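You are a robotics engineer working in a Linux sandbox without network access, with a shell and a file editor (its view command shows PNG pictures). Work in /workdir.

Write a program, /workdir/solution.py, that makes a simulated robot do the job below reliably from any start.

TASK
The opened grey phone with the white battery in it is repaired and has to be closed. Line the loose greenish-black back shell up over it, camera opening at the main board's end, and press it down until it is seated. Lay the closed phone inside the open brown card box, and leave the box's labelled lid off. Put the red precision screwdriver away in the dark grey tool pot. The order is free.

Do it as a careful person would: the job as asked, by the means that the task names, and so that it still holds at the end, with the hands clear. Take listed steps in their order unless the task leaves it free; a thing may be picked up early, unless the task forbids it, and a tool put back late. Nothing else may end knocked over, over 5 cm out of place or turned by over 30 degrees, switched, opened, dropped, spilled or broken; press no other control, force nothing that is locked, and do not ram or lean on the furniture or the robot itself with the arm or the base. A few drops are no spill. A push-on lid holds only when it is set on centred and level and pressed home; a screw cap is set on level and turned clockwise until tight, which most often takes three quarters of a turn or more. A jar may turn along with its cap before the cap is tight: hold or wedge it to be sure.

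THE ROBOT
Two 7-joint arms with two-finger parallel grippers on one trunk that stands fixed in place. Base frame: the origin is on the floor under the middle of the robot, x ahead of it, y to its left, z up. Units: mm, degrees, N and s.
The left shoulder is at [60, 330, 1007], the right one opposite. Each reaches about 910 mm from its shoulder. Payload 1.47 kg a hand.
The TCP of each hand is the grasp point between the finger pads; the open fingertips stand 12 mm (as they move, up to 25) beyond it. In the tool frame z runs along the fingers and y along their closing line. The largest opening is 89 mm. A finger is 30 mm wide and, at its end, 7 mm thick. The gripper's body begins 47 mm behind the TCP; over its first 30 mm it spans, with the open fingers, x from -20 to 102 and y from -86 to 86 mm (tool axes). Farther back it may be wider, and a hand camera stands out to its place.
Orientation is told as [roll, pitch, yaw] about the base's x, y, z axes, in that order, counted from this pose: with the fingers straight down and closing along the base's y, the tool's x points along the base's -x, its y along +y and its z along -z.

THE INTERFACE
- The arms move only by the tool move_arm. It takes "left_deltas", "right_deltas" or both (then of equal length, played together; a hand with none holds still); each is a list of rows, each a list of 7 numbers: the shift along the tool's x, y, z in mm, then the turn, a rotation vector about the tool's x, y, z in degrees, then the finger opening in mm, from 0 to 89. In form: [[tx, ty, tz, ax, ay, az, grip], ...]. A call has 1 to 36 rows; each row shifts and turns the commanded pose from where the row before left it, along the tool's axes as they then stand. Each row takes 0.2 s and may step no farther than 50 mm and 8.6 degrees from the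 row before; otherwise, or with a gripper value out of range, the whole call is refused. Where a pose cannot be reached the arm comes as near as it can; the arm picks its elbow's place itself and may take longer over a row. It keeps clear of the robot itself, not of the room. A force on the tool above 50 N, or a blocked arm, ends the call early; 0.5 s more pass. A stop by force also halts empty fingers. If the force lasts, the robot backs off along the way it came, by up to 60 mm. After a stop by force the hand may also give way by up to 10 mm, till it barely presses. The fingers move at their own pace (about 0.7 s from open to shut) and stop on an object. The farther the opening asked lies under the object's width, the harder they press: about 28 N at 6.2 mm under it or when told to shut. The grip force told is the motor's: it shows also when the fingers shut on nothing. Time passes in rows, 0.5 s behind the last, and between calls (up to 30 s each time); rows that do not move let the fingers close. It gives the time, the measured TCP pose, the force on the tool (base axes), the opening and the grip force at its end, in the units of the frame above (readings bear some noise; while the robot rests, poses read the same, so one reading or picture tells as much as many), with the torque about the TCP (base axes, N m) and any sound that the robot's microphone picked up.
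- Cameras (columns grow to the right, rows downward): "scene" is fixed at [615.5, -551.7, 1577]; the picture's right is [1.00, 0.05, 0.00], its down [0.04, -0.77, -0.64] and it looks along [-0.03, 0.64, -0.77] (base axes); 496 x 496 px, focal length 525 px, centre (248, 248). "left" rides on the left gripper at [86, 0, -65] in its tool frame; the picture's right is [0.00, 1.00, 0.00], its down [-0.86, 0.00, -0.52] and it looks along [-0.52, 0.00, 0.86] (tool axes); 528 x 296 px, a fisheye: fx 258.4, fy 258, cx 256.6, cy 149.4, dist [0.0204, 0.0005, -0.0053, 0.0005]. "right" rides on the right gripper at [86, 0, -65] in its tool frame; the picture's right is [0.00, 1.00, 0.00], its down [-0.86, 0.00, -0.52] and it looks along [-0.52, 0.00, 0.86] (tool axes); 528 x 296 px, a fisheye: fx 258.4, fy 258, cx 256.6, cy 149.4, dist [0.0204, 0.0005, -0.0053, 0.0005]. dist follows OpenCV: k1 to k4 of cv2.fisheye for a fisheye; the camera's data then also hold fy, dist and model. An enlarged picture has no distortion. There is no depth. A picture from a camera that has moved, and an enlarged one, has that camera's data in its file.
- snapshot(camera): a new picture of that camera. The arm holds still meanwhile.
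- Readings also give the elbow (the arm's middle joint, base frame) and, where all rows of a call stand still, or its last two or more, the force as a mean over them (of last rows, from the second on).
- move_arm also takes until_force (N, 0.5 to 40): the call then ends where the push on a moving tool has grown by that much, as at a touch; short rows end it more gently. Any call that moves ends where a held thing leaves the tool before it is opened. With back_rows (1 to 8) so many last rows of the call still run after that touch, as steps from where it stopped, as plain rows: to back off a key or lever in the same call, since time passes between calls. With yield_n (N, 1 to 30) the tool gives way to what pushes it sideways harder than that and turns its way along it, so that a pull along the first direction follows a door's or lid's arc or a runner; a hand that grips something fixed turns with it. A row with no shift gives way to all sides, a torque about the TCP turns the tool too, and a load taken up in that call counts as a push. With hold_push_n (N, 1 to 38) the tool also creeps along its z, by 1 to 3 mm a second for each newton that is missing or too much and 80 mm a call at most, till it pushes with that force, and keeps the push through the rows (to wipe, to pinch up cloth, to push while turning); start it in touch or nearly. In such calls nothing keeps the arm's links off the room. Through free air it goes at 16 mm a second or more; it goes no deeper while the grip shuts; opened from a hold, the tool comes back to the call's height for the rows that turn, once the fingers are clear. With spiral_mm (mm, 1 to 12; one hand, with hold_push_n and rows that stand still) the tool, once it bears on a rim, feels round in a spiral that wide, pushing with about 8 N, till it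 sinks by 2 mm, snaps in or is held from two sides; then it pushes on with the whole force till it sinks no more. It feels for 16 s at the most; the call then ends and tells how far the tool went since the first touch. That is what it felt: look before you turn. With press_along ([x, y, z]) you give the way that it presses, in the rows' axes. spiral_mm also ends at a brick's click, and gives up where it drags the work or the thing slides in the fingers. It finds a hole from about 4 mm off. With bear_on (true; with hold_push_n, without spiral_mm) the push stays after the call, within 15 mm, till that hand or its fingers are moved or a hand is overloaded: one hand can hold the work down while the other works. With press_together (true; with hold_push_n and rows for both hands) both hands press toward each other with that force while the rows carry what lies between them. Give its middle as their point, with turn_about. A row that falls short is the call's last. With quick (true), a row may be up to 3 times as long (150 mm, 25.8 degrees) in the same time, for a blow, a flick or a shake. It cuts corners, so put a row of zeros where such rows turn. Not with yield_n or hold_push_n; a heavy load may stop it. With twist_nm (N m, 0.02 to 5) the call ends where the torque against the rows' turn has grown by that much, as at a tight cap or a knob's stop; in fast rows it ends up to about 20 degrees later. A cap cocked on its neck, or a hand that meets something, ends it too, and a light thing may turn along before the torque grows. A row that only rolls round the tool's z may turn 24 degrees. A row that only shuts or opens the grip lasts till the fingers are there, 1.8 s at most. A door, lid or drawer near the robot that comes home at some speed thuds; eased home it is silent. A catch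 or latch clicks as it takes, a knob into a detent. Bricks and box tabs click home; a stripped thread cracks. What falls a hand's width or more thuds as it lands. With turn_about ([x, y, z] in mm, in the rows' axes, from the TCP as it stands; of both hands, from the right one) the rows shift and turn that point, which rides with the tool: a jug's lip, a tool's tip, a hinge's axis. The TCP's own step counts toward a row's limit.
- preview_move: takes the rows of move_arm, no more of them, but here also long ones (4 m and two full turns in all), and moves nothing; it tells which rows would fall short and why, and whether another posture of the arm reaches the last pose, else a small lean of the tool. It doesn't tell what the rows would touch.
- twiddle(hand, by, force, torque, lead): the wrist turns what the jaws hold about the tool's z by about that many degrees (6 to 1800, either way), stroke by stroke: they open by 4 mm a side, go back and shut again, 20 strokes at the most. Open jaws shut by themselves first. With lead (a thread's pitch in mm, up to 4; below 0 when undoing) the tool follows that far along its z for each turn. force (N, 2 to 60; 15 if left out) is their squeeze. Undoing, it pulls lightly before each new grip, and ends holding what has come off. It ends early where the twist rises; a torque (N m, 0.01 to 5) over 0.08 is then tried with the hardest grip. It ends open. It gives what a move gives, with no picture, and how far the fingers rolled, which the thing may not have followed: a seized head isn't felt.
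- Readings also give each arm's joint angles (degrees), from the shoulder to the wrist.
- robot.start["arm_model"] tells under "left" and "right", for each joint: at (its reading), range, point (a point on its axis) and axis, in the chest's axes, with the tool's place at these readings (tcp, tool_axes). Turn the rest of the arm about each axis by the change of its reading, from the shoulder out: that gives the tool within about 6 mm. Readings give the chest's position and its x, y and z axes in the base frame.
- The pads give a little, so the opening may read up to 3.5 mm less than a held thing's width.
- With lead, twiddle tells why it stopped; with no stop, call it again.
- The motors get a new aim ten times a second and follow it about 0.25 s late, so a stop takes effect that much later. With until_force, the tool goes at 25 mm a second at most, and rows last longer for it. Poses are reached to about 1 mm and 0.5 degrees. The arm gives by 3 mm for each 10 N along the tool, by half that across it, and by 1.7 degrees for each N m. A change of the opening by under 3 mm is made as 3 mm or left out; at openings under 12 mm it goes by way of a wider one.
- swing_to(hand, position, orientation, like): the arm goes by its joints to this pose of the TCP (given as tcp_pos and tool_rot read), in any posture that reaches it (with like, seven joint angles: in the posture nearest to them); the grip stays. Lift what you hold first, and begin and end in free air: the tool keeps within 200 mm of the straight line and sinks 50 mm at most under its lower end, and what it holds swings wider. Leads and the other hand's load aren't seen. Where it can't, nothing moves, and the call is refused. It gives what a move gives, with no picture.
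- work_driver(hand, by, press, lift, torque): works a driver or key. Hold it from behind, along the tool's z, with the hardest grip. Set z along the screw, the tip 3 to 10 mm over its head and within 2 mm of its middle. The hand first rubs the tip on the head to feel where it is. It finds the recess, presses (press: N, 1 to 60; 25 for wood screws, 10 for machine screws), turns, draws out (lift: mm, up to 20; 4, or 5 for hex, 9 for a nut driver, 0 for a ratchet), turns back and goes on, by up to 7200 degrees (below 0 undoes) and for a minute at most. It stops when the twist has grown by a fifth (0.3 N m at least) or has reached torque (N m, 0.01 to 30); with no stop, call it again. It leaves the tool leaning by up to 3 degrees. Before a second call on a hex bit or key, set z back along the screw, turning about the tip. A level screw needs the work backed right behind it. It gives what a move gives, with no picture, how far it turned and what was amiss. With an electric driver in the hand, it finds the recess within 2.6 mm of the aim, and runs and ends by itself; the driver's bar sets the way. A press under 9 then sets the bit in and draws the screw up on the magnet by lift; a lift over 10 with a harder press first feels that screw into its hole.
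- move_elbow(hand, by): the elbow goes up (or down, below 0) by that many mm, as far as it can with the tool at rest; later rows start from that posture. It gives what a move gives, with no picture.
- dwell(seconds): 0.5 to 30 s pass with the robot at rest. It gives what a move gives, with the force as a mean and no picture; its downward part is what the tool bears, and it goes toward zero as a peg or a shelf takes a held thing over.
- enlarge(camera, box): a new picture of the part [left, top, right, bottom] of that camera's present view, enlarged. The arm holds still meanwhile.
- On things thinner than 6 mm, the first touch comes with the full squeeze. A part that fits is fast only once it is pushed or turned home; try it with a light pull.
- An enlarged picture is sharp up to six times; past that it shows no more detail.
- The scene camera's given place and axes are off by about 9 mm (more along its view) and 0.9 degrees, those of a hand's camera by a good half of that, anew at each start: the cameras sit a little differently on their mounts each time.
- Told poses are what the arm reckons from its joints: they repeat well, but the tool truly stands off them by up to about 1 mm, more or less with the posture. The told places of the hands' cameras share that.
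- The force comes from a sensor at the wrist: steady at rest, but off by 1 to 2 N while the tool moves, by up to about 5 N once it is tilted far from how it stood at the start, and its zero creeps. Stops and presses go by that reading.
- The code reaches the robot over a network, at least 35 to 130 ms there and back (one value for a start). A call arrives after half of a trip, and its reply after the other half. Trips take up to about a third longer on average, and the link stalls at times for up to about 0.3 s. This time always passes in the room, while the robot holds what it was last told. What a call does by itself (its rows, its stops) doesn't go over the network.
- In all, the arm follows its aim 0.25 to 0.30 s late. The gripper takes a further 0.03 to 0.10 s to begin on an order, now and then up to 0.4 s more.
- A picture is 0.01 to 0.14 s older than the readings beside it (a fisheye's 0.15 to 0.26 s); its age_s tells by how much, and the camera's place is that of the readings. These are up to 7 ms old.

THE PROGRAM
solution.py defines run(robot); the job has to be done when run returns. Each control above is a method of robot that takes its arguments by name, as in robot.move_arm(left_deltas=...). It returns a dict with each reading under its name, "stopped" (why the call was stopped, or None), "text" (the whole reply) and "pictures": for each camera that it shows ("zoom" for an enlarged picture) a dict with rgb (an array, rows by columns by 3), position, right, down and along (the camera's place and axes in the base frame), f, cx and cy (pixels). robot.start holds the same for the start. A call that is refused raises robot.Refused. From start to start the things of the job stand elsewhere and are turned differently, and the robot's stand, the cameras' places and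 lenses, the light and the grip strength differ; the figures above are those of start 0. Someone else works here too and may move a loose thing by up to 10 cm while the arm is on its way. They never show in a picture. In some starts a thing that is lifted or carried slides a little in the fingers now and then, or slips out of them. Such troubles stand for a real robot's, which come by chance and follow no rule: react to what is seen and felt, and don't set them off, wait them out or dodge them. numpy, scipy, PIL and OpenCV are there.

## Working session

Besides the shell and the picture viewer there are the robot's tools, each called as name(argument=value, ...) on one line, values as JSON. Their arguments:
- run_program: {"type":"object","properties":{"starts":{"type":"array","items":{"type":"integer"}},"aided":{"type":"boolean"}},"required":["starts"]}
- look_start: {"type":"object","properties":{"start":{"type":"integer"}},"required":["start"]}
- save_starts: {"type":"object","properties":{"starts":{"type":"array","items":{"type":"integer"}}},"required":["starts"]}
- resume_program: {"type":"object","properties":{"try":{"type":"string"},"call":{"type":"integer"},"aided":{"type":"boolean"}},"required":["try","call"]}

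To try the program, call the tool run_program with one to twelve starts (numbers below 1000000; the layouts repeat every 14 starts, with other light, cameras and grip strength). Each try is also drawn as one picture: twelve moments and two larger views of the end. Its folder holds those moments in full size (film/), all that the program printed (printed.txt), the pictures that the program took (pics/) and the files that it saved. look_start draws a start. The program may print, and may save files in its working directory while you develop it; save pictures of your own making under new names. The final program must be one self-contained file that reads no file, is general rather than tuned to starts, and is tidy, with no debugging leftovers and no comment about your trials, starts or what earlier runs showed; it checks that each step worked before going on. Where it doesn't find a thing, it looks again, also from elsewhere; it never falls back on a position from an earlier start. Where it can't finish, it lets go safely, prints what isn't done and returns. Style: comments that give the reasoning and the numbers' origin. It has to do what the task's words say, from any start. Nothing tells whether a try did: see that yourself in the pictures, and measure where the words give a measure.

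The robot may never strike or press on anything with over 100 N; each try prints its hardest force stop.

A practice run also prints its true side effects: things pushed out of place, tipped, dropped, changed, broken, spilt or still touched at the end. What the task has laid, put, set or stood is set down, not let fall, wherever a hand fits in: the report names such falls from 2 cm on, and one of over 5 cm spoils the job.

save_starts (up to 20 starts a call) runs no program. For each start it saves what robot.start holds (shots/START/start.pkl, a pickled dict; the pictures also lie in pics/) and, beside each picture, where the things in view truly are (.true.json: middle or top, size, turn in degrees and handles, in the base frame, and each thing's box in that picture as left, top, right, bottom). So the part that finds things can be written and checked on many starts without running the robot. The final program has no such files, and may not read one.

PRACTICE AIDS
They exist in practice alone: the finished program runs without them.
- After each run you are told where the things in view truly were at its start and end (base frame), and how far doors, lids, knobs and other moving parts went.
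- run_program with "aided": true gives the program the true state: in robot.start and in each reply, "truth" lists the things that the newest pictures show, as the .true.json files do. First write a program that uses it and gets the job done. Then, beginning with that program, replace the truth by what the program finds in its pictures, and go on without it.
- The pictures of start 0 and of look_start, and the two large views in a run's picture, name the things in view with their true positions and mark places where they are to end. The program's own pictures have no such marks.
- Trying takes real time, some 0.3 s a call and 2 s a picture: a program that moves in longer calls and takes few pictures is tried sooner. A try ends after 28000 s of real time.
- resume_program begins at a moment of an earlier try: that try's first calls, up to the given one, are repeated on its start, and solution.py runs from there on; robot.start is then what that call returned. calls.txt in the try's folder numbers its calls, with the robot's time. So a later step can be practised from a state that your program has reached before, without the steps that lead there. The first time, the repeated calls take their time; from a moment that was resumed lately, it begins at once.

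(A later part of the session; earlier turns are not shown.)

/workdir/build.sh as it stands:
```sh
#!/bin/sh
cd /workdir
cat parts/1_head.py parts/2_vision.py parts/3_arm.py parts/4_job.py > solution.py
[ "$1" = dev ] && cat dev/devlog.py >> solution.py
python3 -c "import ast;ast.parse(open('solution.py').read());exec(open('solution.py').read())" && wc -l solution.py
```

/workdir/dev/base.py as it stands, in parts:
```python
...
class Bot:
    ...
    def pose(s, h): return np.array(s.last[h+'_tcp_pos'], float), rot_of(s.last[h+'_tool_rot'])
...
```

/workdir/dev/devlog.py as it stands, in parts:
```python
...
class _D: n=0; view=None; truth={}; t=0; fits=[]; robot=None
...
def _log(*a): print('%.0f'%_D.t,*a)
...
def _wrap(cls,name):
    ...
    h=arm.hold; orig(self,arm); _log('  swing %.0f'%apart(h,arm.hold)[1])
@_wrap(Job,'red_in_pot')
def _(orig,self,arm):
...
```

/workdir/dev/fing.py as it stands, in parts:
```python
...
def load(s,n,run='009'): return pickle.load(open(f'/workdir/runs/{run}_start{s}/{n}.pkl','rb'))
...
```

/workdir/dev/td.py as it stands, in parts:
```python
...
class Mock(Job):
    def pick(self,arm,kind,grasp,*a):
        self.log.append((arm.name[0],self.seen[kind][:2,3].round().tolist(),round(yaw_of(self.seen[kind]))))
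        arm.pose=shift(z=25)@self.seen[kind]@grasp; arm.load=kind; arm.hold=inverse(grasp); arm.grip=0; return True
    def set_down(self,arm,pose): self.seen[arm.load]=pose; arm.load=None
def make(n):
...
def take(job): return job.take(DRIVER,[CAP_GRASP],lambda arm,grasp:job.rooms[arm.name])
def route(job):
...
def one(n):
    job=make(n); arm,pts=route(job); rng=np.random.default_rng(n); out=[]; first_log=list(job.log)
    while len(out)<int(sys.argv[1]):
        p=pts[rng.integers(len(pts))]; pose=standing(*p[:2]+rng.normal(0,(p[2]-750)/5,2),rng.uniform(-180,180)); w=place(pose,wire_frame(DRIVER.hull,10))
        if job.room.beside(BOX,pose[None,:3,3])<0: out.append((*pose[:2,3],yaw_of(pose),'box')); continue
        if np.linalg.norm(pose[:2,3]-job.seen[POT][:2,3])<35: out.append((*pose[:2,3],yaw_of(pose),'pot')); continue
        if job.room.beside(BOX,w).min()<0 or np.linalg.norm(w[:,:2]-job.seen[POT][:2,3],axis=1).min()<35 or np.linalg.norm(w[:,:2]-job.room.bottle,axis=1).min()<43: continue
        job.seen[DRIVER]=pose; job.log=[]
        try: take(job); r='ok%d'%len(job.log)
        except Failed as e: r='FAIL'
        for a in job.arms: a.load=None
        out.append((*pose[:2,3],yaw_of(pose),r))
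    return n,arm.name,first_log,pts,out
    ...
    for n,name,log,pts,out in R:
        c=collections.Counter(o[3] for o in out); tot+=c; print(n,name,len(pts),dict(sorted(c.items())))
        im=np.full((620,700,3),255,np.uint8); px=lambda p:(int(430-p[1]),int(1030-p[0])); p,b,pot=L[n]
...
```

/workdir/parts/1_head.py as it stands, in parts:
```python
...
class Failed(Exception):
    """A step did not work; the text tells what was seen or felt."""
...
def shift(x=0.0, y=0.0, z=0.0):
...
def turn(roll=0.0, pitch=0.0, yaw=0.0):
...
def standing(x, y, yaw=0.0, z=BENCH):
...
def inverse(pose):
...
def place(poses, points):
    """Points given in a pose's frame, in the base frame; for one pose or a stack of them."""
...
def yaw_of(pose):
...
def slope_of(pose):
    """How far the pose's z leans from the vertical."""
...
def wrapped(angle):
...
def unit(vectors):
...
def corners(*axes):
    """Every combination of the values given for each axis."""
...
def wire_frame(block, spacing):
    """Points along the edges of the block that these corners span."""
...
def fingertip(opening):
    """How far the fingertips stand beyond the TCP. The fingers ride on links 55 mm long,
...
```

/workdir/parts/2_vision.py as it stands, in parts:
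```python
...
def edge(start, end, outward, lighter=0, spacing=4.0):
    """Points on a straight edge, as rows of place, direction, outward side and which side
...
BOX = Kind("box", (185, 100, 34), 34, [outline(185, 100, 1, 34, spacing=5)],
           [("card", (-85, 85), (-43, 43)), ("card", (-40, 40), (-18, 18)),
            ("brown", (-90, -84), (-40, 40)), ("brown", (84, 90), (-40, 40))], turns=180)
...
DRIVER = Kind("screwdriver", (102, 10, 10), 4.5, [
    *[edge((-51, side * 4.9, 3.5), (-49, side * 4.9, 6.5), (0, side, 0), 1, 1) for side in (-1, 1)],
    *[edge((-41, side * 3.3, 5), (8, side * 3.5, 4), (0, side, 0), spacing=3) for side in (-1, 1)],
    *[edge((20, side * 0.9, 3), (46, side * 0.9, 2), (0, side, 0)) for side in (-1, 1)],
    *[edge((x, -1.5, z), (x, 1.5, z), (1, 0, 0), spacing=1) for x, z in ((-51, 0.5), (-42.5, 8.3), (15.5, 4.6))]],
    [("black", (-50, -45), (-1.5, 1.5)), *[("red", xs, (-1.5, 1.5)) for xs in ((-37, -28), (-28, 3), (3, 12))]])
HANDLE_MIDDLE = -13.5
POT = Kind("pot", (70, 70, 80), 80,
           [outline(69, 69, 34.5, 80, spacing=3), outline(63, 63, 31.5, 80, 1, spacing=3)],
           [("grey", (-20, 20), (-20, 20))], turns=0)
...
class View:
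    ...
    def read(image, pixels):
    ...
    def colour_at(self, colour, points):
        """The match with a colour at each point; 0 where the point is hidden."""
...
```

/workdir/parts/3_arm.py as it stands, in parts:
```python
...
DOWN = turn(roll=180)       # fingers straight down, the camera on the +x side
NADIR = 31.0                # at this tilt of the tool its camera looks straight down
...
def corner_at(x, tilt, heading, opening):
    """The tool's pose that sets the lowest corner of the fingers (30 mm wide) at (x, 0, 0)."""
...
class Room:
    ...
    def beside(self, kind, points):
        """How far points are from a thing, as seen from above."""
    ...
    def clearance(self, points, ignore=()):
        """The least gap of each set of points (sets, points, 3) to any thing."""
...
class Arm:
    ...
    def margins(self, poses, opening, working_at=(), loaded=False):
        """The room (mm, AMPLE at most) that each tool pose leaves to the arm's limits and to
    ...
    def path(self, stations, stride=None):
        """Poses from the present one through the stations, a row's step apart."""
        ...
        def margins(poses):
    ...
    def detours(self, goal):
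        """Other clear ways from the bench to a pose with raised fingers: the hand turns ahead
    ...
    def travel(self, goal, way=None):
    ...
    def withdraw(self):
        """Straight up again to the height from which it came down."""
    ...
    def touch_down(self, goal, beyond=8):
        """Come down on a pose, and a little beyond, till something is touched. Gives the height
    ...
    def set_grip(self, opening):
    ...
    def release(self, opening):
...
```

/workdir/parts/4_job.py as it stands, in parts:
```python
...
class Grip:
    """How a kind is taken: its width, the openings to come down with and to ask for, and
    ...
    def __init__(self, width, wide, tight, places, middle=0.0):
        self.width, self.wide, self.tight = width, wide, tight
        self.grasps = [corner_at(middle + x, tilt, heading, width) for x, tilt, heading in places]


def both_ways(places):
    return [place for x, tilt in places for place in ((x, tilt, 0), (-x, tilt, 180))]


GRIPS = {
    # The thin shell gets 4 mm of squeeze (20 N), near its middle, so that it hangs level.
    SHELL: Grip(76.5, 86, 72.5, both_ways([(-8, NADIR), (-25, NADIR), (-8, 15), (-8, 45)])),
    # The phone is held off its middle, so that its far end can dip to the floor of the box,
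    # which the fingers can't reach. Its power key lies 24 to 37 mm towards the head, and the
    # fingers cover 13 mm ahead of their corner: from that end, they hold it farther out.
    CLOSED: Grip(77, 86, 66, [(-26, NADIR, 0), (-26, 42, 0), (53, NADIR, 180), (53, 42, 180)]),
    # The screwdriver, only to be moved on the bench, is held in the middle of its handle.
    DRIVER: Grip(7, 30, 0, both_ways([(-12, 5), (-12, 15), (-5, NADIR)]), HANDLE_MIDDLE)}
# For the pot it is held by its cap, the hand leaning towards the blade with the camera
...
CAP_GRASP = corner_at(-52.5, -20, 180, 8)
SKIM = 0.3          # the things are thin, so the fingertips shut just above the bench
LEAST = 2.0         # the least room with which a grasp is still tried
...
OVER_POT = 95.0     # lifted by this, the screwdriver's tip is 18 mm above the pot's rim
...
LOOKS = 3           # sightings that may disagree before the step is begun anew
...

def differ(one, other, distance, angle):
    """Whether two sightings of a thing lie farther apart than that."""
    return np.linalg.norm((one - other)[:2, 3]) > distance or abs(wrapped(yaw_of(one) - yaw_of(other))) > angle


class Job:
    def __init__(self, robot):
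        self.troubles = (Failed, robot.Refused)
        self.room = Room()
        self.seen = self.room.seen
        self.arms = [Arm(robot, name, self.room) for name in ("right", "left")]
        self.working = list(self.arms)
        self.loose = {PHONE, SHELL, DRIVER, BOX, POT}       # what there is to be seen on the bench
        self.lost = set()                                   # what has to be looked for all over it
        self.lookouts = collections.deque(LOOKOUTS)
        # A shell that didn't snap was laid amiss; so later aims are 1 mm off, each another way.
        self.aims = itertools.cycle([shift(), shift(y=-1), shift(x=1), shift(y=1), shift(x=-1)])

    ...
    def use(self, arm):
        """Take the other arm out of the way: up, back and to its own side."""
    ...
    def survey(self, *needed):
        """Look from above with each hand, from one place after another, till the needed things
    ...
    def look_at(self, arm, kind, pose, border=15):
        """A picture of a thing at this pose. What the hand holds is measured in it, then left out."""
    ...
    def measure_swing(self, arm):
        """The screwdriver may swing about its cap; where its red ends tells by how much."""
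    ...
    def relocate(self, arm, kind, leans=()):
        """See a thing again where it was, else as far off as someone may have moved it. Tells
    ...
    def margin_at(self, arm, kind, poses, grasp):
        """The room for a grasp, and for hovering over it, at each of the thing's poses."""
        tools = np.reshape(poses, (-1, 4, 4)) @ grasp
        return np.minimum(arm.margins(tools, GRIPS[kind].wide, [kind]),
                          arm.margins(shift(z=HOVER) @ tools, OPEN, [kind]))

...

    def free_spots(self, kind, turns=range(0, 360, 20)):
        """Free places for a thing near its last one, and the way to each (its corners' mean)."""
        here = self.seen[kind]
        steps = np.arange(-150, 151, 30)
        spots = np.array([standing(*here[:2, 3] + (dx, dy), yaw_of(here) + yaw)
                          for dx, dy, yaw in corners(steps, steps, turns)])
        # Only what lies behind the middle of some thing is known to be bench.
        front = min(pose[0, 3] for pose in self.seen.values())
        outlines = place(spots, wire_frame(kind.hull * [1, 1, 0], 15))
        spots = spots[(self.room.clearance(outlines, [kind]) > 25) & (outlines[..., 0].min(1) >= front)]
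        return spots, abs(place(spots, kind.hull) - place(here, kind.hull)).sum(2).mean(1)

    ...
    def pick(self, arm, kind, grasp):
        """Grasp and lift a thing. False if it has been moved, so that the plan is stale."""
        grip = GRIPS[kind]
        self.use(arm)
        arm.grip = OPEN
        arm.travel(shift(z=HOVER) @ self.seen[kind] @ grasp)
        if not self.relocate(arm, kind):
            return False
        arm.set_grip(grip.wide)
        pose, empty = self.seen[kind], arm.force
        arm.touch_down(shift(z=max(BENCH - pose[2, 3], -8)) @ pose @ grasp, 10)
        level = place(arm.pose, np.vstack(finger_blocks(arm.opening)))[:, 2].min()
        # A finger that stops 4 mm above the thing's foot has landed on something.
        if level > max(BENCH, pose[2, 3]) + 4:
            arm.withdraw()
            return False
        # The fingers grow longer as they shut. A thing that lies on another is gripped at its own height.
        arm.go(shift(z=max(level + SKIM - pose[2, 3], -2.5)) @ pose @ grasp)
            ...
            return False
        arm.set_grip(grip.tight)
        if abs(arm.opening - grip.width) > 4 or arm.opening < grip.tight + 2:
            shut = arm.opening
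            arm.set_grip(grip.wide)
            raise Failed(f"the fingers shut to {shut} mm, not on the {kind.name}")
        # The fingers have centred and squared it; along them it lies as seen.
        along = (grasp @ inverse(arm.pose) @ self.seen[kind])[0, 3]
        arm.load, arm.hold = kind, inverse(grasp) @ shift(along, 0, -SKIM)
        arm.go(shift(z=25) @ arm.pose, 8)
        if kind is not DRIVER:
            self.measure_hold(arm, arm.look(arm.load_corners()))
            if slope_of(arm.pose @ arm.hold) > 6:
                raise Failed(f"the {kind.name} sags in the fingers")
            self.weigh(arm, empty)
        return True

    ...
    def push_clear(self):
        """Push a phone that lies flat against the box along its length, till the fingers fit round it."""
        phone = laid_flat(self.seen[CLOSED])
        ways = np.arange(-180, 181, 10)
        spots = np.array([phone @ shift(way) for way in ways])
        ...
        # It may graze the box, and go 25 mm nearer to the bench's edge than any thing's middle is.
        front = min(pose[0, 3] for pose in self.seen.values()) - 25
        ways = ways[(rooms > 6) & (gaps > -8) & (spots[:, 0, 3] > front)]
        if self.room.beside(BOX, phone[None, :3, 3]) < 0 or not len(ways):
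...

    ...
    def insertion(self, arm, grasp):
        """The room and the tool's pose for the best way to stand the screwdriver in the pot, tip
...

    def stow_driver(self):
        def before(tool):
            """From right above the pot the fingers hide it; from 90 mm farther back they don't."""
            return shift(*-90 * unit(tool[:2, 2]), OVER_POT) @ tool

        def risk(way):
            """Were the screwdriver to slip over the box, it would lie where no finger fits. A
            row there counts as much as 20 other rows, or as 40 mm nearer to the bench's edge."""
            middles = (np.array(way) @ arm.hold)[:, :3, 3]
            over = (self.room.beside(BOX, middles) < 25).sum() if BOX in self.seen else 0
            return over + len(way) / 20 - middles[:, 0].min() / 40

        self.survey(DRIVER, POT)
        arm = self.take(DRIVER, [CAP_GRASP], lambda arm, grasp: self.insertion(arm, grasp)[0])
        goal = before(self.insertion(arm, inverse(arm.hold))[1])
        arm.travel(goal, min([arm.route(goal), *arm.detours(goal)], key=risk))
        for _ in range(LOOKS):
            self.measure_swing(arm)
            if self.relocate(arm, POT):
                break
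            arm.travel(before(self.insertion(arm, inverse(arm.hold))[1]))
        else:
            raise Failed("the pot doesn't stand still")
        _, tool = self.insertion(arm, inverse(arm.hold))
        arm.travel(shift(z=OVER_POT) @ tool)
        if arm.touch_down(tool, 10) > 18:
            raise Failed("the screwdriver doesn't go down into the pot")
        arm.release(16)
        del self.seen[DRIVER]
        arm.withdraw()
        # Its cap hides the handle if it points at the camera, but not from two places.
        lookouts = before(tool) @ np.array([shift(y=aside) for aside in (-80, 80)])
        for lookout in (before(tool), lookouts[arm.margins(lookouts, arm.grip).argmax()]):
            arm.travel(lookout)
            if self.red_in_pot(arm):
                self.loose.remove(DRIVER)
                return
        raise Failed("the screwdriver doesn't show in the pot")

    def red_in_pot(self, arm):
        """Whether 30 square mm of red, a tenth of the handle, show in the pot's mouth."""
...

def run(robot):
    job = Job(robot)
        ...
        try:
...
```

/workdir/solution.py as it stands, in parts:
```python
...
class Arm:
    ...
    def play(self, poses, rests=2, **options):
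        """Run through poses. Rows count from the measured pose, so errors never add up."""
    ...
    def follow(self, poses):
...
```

View /tmp/m.png

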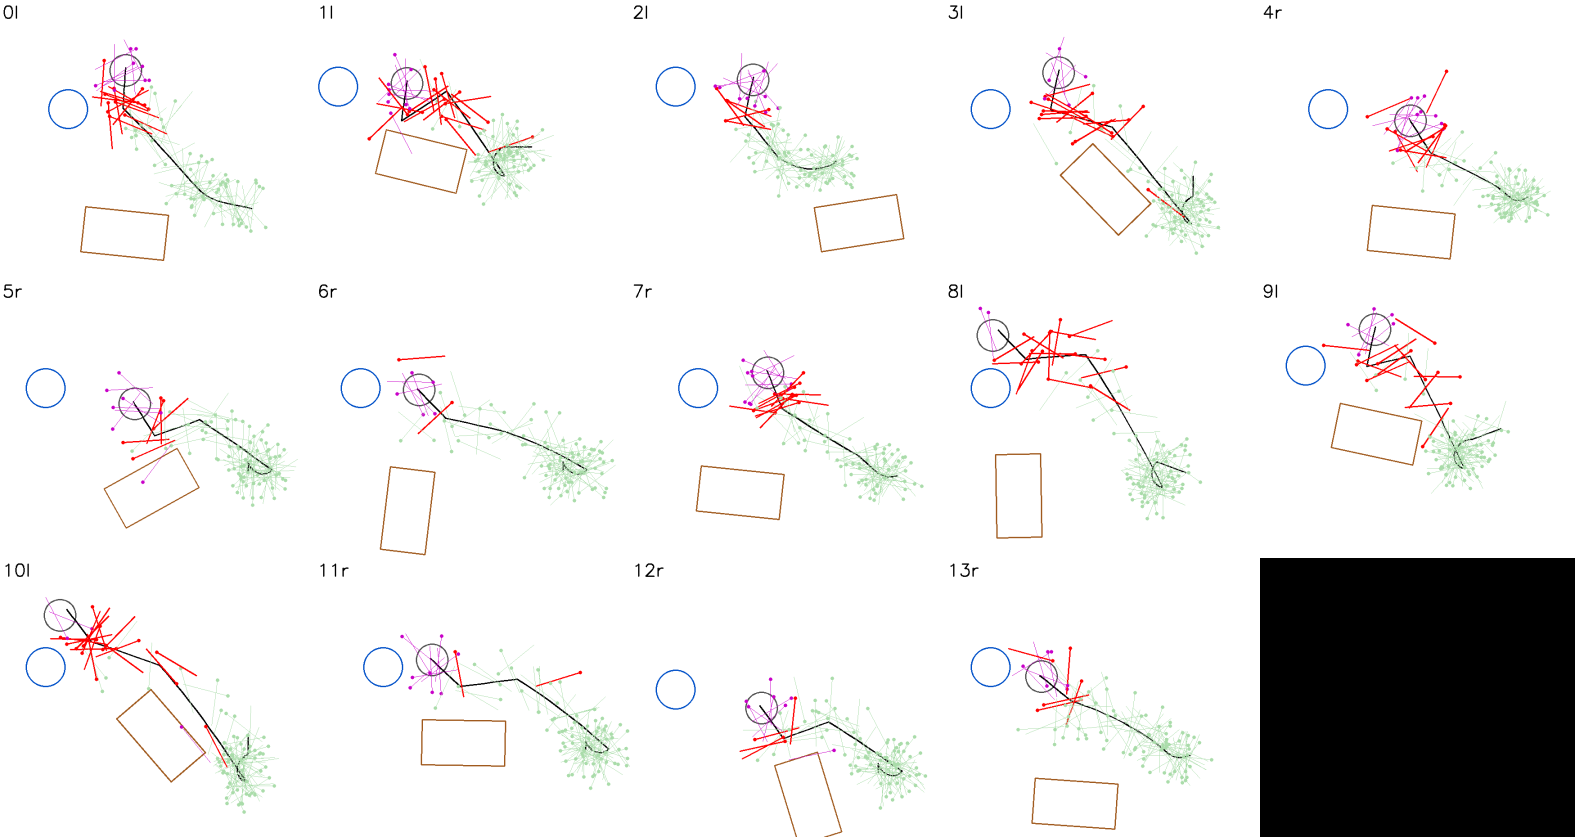

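```bash
cd /workdir/dev; cat > /tmp/t4.py <<'E'
import sys; sys.path.insert(0,'/workdir/dev'); sys.argv=['x','80']
from td import *
import os
if not os.path.exists('/tmp/fails.pkl'):
    with Pool(2) as P: R=P.map(one,range(14),1)
    pickle.dump([(n,o) for n,_,_,_,out in R for o in out if o[3]=='FAIL'],open('/tmp/fails.pkl','wb'))
F=pickle.load(open('/tmp/fails.pkl','rb')); jobs={n:make(n) for n in range(14)}
def grasps(tilts,xs,skews):
    return np.array([shift(HANDLE_MIDDLE+x)@turn(yaw=s+h)@corner_at(-6,t,0,7) for t in tilts for x in xs for s in skews for h in (0,180)])
def share(G,wide,hover,hopen):
    ok=0
    for n,(x,y,yaw,_) in F:
        job=jobs[n]; job.seen[DRIVER]=standing(x,y,yaw); T=job.seen[DRIVER]@G
        ok+=max(np.minimum(a.margins(T,wide,[DRIVER]),a.margins(shift(z=hover)@T,hopen,[DRIVER])).max() for a in job.arms)>LEAST
    return ok
print(len(F))
for name,args in dict(now=((5,15,31),(0,),(0,)),tilts=((5,15,31,42,53),(0,),(0,)),xs=((5,15,31,42,53),(-20,0,20),(0,)),
   s30=((15,31,42,53),(0,),(0,-30,30)),s50=((15,31,42,53),(0,),(0,-25,25,-50,50)),s60=((15,31,42,53),(0,),(0,-20,20,-40,40,-60,60)),
   s50xs=((15,31,42,53),(-20,0,20),(0,-25,25,-50,50)),s60xs=((15,31,42,53),(-20,0,20),(0,-20,20,-40,40,-60,60))).items():
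    G=grasps(*args); w=30 if len(args[2])==1 else 44
    print(name,len(G),share(G,w,45,89),share(G,w,45,w),share(G,w,90,89),flush=True)
E
time OMP_NUM_THREADS=1 OPENBLAS_NUM_THREADS=1 timeout 560 python3 /tmp/t4.py
```

```text
127
now 6 7 11 11
tilts 10 21 29 29
xs 30 44 53 53
s30 24 73 79 78
s50 40 93 95 94
s60 56 98 100 98
s50xs 120 105 109 105
s60xs 168 111 116 112
real	1m33.843s
user	2m28.363s
sys	0m2.954s
```

```bash
cd /workdir && python3 - <<'E'
def sub(f,a,b):
    s=open(f).read(); assert s.count(a)==1,(f,a,s.count(a)); open(f,'w').write(s.replace(a,b))
J='parts/4_job.py'
sub(J,'''        self.grasps = [corner_at(middle + x, tilt, heading, width) for x, tilt, heading in places]


def both_ways(places):
    return [place for x, tilt in places for place in ((x, tilt, 0), (-x, tilt, 180))]
''','''        self.grasps = [corner_at(middle + x, tilt, heading, width) for x, tilt, heading in places]

    def opening(self, grasp):
        """A thing that lies askew between the fingers needs them wider apart, by 27 mm at 54 degrees."""
        return self.wide + 33 * abs(grasp[0, 1])

    def squared(self, grasp):
        """The grasp once the shutting fingers have turned the thing into line with them."""
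        corner = shift(*place(grasp, [(-15, 0, fingertip(self.width))])[0])
        skew = wrapped(2 * yaw_of(grasp @ DOWN)) / 2
        return corner @ turn(yaw=-skew) @ inverse(corner) @ grasp


def both_ways(places, skews=(0,)):
    return [place for skew in skews for x, tilt in places for place in ((x, tilt, skew), (-x, tilt, 180 + skew))]
''')
sub(J,'''    # The screwdriver, only to be moved on the bench, is held in the middle of its handle.
    DRIVER: Grip(7, 30, 0, both_ways([(-12, 5), (-12, 15), (-5, NADIR)]), HANDLE_MIDDLE)}''',
'''    # The screwdriver, only to be moved on the bench, is held by its handle. Fallen far out or
    # beside the pot, it is reached only by a hand that leans more and comes down askew.
    DRIVER: Grip(7, 30, 0, both_ways([(-12, 5), (-12, 15)]) + both_ways(
        [(x, tilt) for tilt in (NADIR, 42, 53) for x in (-3, -20, 16)], sorted(range(-54, 55, 18), key=abs)),
        HANDLE_MIDDLE)}''')
sub(J,'''        self.lookouts = collections''','''        self.homes = {}                                     # where things lay when they were first lifted
        self.lookouts = collections''')
sub(J,"arm.margins(tools, GRIPS[kind].wide, [kind])","arm.margins(tools, GRIPS[kind].opening(grasp), [kind])")
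s=open(J).read()
a=s.index("    def free_spots("); b=s.index("    def pick(")
s=s[:a]+'''    def free_spots(self, kind):
        """Free places for a thing near its first one, and how far each is from that (its corners' mean)."""
        home = self.homes.get(kind, self.seen[kind])
        steps = np.arange(-150, 151, 30)
        spots = np.array([standing(*home[:2, 3] + (dx, dy), yaw_of(home) + yaw)
                          for dx, dy, yaw in corners(steps, steps, range(0, 360, 20))])
        outlines = place(spots, wire_frame(kind.hull * [1, 1, 0], 15))
        spots = spots[(self.room.clearance(outlines, [kind]) > 25) & (outlines[..., 0].min(1) >= self.front())]
        return spots, abs(place(spots, kind.hull) - place(home, kind.hull)).sum(2).mean(1)

    def front(self):
        """Only what lies behind the middle of some thing is known to be bench."""
        return min(pose[0, 3] for pose in [*self.seen.values(), *self.homes.values()])

    def relay(self, kind, takers):
        """Move a thing to a free spot at which one of the takers can grasp it."""
        grip = GRIPS[kind]
        spots, ways = self.free_spots(kind)
        taking = np.max([self.margin_at(arm, kind, spots, grasp) for arm, grasp in takers], axis=0)
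        # 1 mm of room is worth as much as 50 mm of way, or as 20 places in the list of grasps.
        spots, taking, cost = (values[taking > LEAST] for values in (spots, taking, ways / 50))
        options = []
        for (rank, grasp), arm in itertools.product(enumerate(grip.grasps), self.arms):
            room = self.margin_at(arm, kind, self.seen[kind], grasp)[0]
            if room > LEAST and len(spots):
                options.append((min(room, 10) - rank / 20, arm, grasp))
        plans = []
        for merit, arm, grasp in sorted(options, key=first, reverse=True)[:16]:
            rooms = np.minimum(taking, self.margin_at(arm, kind, spots, grip.squared(grasp)))
            best = np.argmax(np.where(rooms > LEAST, rooms - cost, -np.inf))
            if rooms[best] > LEAST:
                plans.append((merit + rooms[best] - cost[best], arm, grasp, spots[best]))
        if not plans:
            raise Failed(f"no hand can move the {kind.name} to where it can be taken")
        _, arm, grasp, spot = max(plans, key=first)
        if self.pick(arm, kind, grasp):
            self.set_down(arm, spot)

'''+s[b:]
open(J,'w').write(s)
sub(J,'''        arm.set_grip(grip.wide)
        pose, empty''','''        arm.set_grip(grip.opening(grasp))
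        pose, empty''')
sub(J,'''        arm.load, arm.hold = kind, inverse(grasp) @ shift(along, 0, -SKIM)
''','''        arm.load, arm.hold = kind, inverse(grip.squared(grasp)) @ shift(along, 0, -SKIM)
        self.homes.setdefault(kind, self.seen[kind])
''')
sub(J,'''        front = min(pose[0, 3] for pose in self.seen.values()) - 25
        ways = ways[(rooms > 6) & (gaps > -8) & (spots[:, 0, 3] > front)]''','''        ways = ways[(rooms > 6) & (gaps > -8) & (spots[:, 0, 3] > self.front() - 25)]''')
s=open(J).read()
a=s.index("    def stow_driver("); b=s.index("def run(")
s=s[:a]+'''    def stow_driver(self):
        try:
            self.survey(DRIVER, POT)
        except Failed:
            # Not on the bench: it may have slipped right over the pot.
            if POT not in self.seen or not self.stands_in_pot(self.arms):
                raise
        else:
            if not self.stands_in_pot([self.insert_driver()]):
                raise Failed("the screwdriver doesn't show in the pot")
        self.loose.remove(DRIVER)

    def insert_driver(self):
        """Take the screwdriver by its cap and stand it in the pot. Gives the arm that did it."""
        def risk(way):
            """Were the screwdriver to slip over the box, it would lie where no finger fits. A
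            row there counts as much as 20 other rows, or as 40 mm nearer to the bench's edge."""
            middles = (np.array(way) @ arm.hold)[:, :3, 3]
            over = (self.room.beside(BOX, middles) < 25).sum() if BOX in self.seen else 0
            return over + len(way) / 20 - middles[:, 0].min() / 40

        arm = self.take(DRIVER, [CAP_GRASP], lambda arm, grasp: self.insertion(arm, grasp)[0])
        goal = before_pot(self.insertion(arm, inverse(arm.hold))[1])
        arm.travel(goal, min([arm.route(goal), *arm.detours(goal)], key=risk))
        for _ in range(LOOKS):
            self.measure_swing(arm)
            if self.relocate(arm, POT):
                break
            arm.travel(before_pot(self.insertion(arm, inverse(arm.hold))[1]))
        else:
            raise Failed("the pot doesn't stand still")
        _, tool = self.insertion(arm, inverse(arm.hold))
        arm.travel(shift(z=OVER_POT) @ tool)
        if arm.touch_down(tool, 10) > 18:
            raise Failed("the screwdriver doesn't go down into the pot")
        arm.release(16)
        del self.seen[DRIVER]
        arm.withdraw()
        return arm

    def stands_in_pot(self, arms):
        """Whether 30 square mm of red, a tenth of the handle, show in the pot's mouth. The cap
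        hides the handle if it points at the camera, but not from two places."""
        _, tool, arm = max(((*self.insertion(arm, CAP_GRASP), arm) for arm in arms), key=first)
        self.use(arm)
        arm.grip = 16
        lookouts = before_pot(tool) @ np.array([shift(y=aside) for aside in (0, -80, 80)])
        mouth = corners(range(-31, 32), range(-31, 32), [POT.level])
        mouth = place(self.seen[POT], mouth[np.hypot(*mouth.T[:2]) < 32])
        for lookout in (lookouts[0], lookouts[1 + arm.margins(lookouts[1:], arm.grip).argmax()]):
            arm.travel(lookout)
            if (self.look_at(arm, POT, self.seen[POT]).colour_at("red", mouth) > 0.5).sum() > 30:
                return True
        return False


'''+s[b:]
open(J,'w').write(s)
sub(J,'''def differ(one''','''def before_pot(tool):
    """From right above the pot the fingers hide it; from 90 mm farther back they don't."""
    return shift(*-90 * unit(tool[:2, 2]), OVER_POT) @ tool


def differ(one''')
sub('dev/devlog.py',"@_wrap(Job,'red_in_pot')","@_wrap(Job,'stands_in_pot')")
sub('dev/td.py',"arm.hold=inverse(grasp); arm.grip=0; return True","arm.hold=inverse(GRIPS[kind].squared(grasp)); arm.grip=0; self.homes.setdefault(kind,self.seen[kind]); self.last=grasp; return True")
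sub('dev/td.py',"    def set_down(self,arm,pose): self","    def set_down(self,arm,pose): arm.route(shift(z=25)@pose@inverse(arm.hold)); self")
sub('dev/td.py',"except Failed as e: r='FAIL'","except Failed as e: r='FAIL'; job.log and print(n,e,job.log)")
sub('dev/td.py',"print(n,name,len(pts),dict","print(n,name,len(pts),log,dict")
E
./build.sh dev; cd dev; time OMP_NUM_THREADS=1 OPENBLAS_NUM_THREADS=1 timeout 570 python3 td.py 80
```

```text
1445 solution.py
0 left 37 [('r', [594.0, -171.0], 94), ('l', [564.0, -141.0], 34)] {'FAIL': 1, 'ok1': 26, 'ok2': 45, 'pot': 8}
1 left 51 [('r', [644.0, -71.0], 94), ('l', [704.0, -71.0], 14)] {'FAIL': 6, 'box': 1, 'ok1': 20, 'ok2': 45, 'pot': 8}
2 left 47 [('r', [644.0, -121.0], 94), ('l', [704.0, -121.0], -66)] {'ok1': 34, 'ok2': 40, 'pot': 6}
3 left 51 [('r', [594.0, -121.0], 94), ('l', [654.0, -121.0], 14)] {'FAIL': 6, 'ok1': 30, 'ok2': 39, 'pot': 5}
4 right 35 [('r', [594.0, -171.0], 94)] {'FAIL': 2, 'ok1': 58, 'ok2': 11, 'pot': 9}
5 right 44 [('r', [594.0, -121.0], 94)] {'FAIL': 1, 'box': 1, 'ok1': 50, 'ok2': 22, 'pot': 6}
6 right 49 [('r', [594.0, -121.0], 94)] {'FAIL': 1, 'ok1': 61, 'ok2': 13, 'pot': 5}
7 right 38 [('r', [594.0, -171.0], 94)] {'FAIL': 1, 'ok1': 53, 'ok2': 17, 'pot': 9}
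8 left 50 [('r', [594.0, -121.0], 94), ('l', [594.0, -121.0], 34)] {'FAIL': 6, 'ok1': 24, 'ok2': 48, 'pot': 2}
9 left 53 [('r', [644.0, -121.0], 94), ('l', [704.0, -121.0], -6)] {'FAIL': 5, 'ok1': 24, 'ok2': 46, 'pot': 5}
10 left 52 [('r', [594.0, -121.0], 94), ('l', [654.0, -121.0], 14)] {'FAIL': 9, 'box': 1, 'ok1': 30, 'ok2': 38, 'pot': 2}
11 right 46 [('r', [594.0, -171.0], 94)] {'ok1': 59, 'ok2': 13, 'pot': 8}
12 right 43 [('r', [544.0, -121.0], 94)] {'box': 1, 'ok1': 50, 'ok2': 23, 'pot': 6}
13 right 41 [('r', [594.0, -121.0], 94)] {'FAIL': 2, 'ok1': 57, 'ok2': 15, 'pot': 6}
{'ok1': 576, 'ok2': 415, 'pot': 85, 'FAIL': 40, 'box': 4}
real	2m59.477s
user	5m40.915s
sys	0m2.084s
```

View /tmp/m.png

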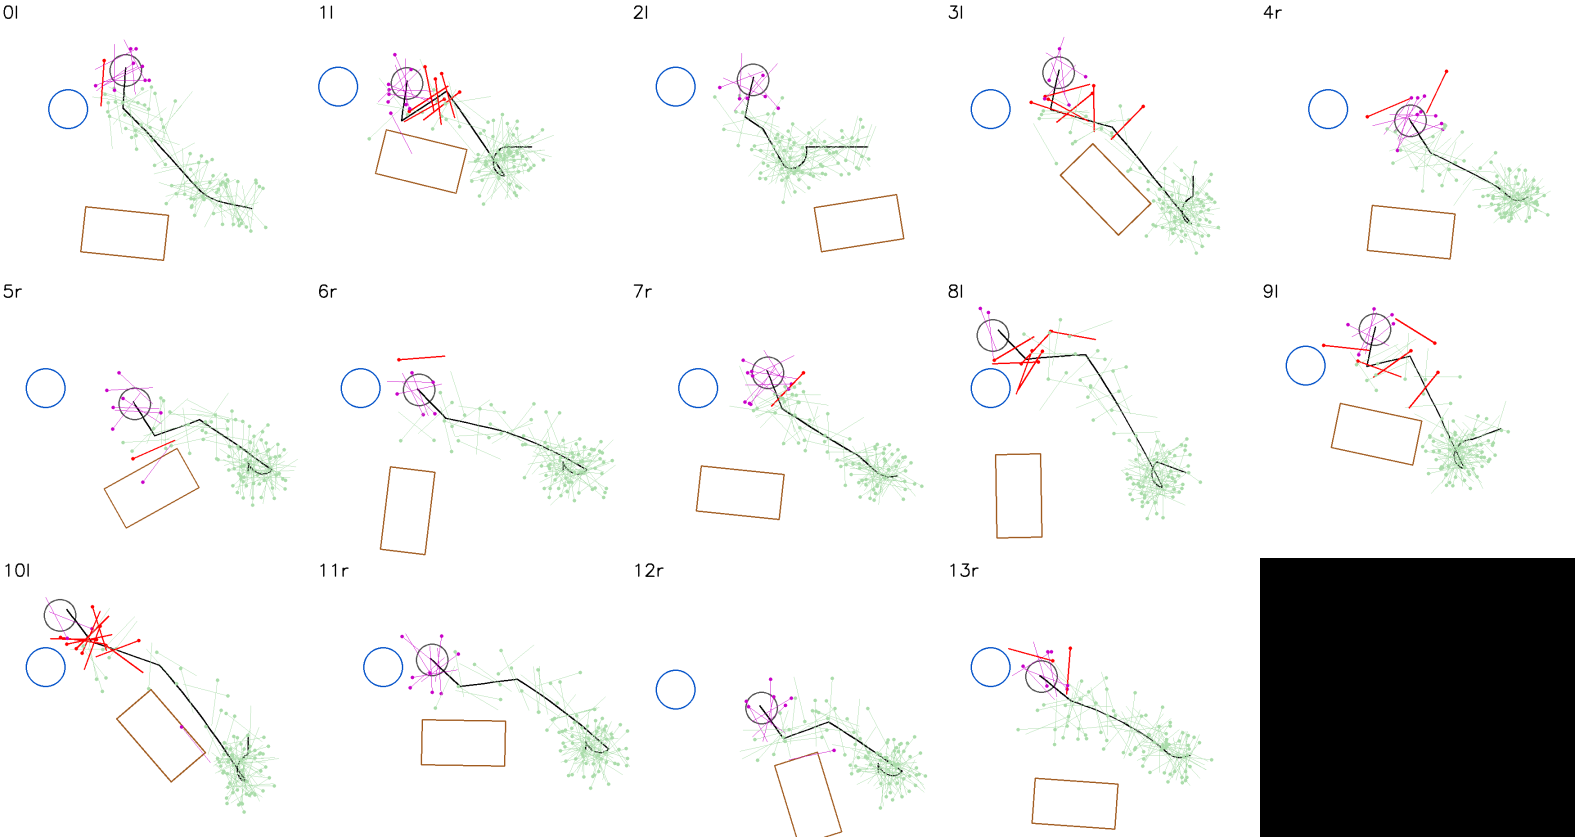

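```bash
cd /workdir && python3 - <<'E'
J='parts/4_job.py'
s=open(J).read()
a=s.index("    def relay("); b=s.index("    def pick(")
s=s[:a]+'''    def relay(self, kind, takers):
        """Move a thing to a free spot at which one of the takers can grasp it. From far out,
        any free spot is a gain: a more upright hand can turn it there."""
        grip, here = GRIPS[kind], self.seen[kind]
        spots, ways = self.free_spots(kind)
        taking = np.max([self.margin_at(arm, kind, spots, grasp) for arm, grasp in takers], axis=0)
        if differ(here, self.homes.get(kind, here), 150, 180):
            taking = np.maximum(taking, LEAST + 1)
        # 1 mm of room is worth as much as 50 mm of way, or as 20 places in the list of grasps.
        spots, taking, cost = (values[taking > LEAST] for values in (spots, taking, ways / 50))
        options = []
        for (rank, grasp), arm in itertools.product(enumerate(grip.grasps), self.arms):
            room = self.margin_at(arm, kind, here, grasp)[0]
            if room > LEAST and len(spots):
                options.append((min(room, 10) - rank / 20, arm, grasp))
        plans = []
        for merit, arm, grasp in sorted(options, key=first, reverse=True)[:12]:
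            rooms = np.minimum(taking, self.margin_at(arm, kind, spots, grip.squared(grasp)))
            merits = np.where(rooms > LEAST, merit + np.minimum(rooms, merit + 5) - cost, -np.inf)
            if rooms.max() > LEAST:
                plans.append((merits.max(), arm, grasp, spots[merits.argmax()]))
        if not plans:
            raise Failed(f"no hand can move the {kind.name} to where it can be taken")
        _, arm, grasp, spot = max(plans, key=first)
        if self.pick(arm, kind, grasp):
            self.set_down(arm, spot)

'''+s[b:]
open(J,'w').write(s)
E
./build.sh dev; cd dev; cat > /tmp/t5.py <<'E'
import sys; sys.path.insert(0,'/workdir/dev')
import lib
if sys.argv[1]=='old':
    exec(''.join(open('/workdir/parts_v5/'+f).read() for f in ('1_head.py','2_vision.py','3_arm.py','4_job.py')),lib.__dict__)
    lib.Grip.squared=lambda s,g:g; lib.Job.homes={}
from td import *
for n in (0,1,2,3,8,9,10):
    job=make(n); G=[]; p=job.pick
    job.pick=lambda a,k,g:(G.append((round(slope_of(g@DOWN)),round(yaw_of(g@DOWN)))),p(a,k,g))[1]
    take(job); print(n,job.log,G[0])
E
export OMP_NUM_THREADS=1 OPENBLAS_NUM_THREADS=1; (python3 /tmp/t5.py old > /tmp/o.txt & python3 /tmp/t5.py new > /tmp/n.txt; wait); paste /tmp/o.txt /tmp/n.txt; timeout 500 python3 td.py 80 1 3 8 9 10 | cut -c1-220
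```

```text
1448 solution.py
0 [('r', [594.0, -171.0], 94), ('l', [564.0, -141.0], 34)] (5, 0)	0 [('r', [594.0, -171.0], 94), ('l', [564.0, -141.0], 34)] (5, 0)
1 [('r', [644.0, -71.0], 94), ('l', [704.0, -71.0], 14)] (5, 0)	1 [('r', [644.0, -71.0], 94), ('l', [704.0, -71.0], 14)] (5, 0)
2 [('r', [644.0, -121.0], 94), ('l', [674.0, -31.0], -66)] (5, 0)	2 [('r', [644.0, -121.0], 94), ('l', [704.0, -121.0], -66)] (31, 0)
3 [('r', [594.0, -121.0], 94), ('l', [654.0, -121.0], 14)] (5, 0)	3 [('r', [594.0, -121.0], 94), ('l', [654.0, -121.0], 14)] (5, 0)
8 [('r', [594.0, -121.0], 94), ('l', [594.0, -121.0], 34)] (5, 0)	8 [('r', [594.0, -121.0], 94), ('l', [594.0, -121.0], 34)] (5, 0)
9 [('r', [644.0, -121.0], 94), ('l', [704.0, -121.0], -6)] (5, 0)	9 [('r', [644.0, -121.0], 94), ('l', [704.0, -121.0], -6)] (5, 0)
10 [('r', [594.0, -121.0], 94), ('l', [654.0, -121.0], 14)] (5, 0)	10 [('r', [594.0, -121.0], 94), ('l', [654.0, -121.0], 14)] (5, 0)
1 left 51 [('r', [644.0, -71.0], 94), ('l', [704.0, -71.0], 14)] {'FAIL': 2, 'box': 1, 'ok1': 20, 'ok2': 43, 'ok3': 6, 'pot': 8}
3 left 51 [('r', [594.0, -121.0], 94), ('l', [654.0, -121.0], 14)] {'FAIL': 1, 'ok1': 30, 'ok2': 39, 'ok3': 5, 'pot': 5}
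8 left 50 [('r', [594.0, -121.0], 94), ('l', [594.0, -121.0], 34)] {'FAIL': 6, 'ok1': 24, 'ok2': 48, 'pot': 2}
9 left 53 [('r', [644.0, -121.0], 94), ('l', [704.0, -121.0], -6)] {'FAIL': 2, 'ok1': 24, 'ok2': 46, 'ok3': 3, 'pot': 5}
10 left 52 [('r', [594.0, -121.0], 94), ('l', [654.0, -121.0], 14)] {'FAIL': 3, 'box': 1, 'ok1': 30, 'ok2': 38, 'ok3': 6, 'pot': 2}
{'ok2': 214, 'ok1': 128, 'ok3': 20, 'pot': 22, 'FAIL': 14, 'box': 2}
```

```bash
cd /workdir && cat > dev/e12.py <<'E'
# dev experiment: let the driver go late on its way to the pot, once
_rng=np.random.default_rng()
@_wrap(Arm,'travel')
def _(orig,self,goal,way=None):
    if way and self.load is DRIVER and not _D.__dict__.get('dropped'):
        _D.dropped=True; self.follow(way[:len(way)-_rng.integers(0,5)]); self.release(30); del self.room.seen[DRIVER]; self.play([],8)
        _log('DROPPED at',self.pose[:3,3].round()); raise Failed('let go for practice')
    return orig(self,goal,way)
@_wrap(Job,'pick')
def _(orig,self,arm,kind,grasp):
    if kind is DRIVER: _log('GRASP tilt %.0f heading %.0f x %.0f room %.0f'%(slope_of(grasp@DOWN),yaw_of(grasp@DOWN),place(grasp,[(-15,0,25)])[0,0],self.margin_at(arm,kind,self.seen[kind],grasp)[0]))
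    return orig(self,arm,kind,grasp)
E
./build.sh dev && cat dev/e12.py >> solution.py
```

```text
1448 solution.py
```

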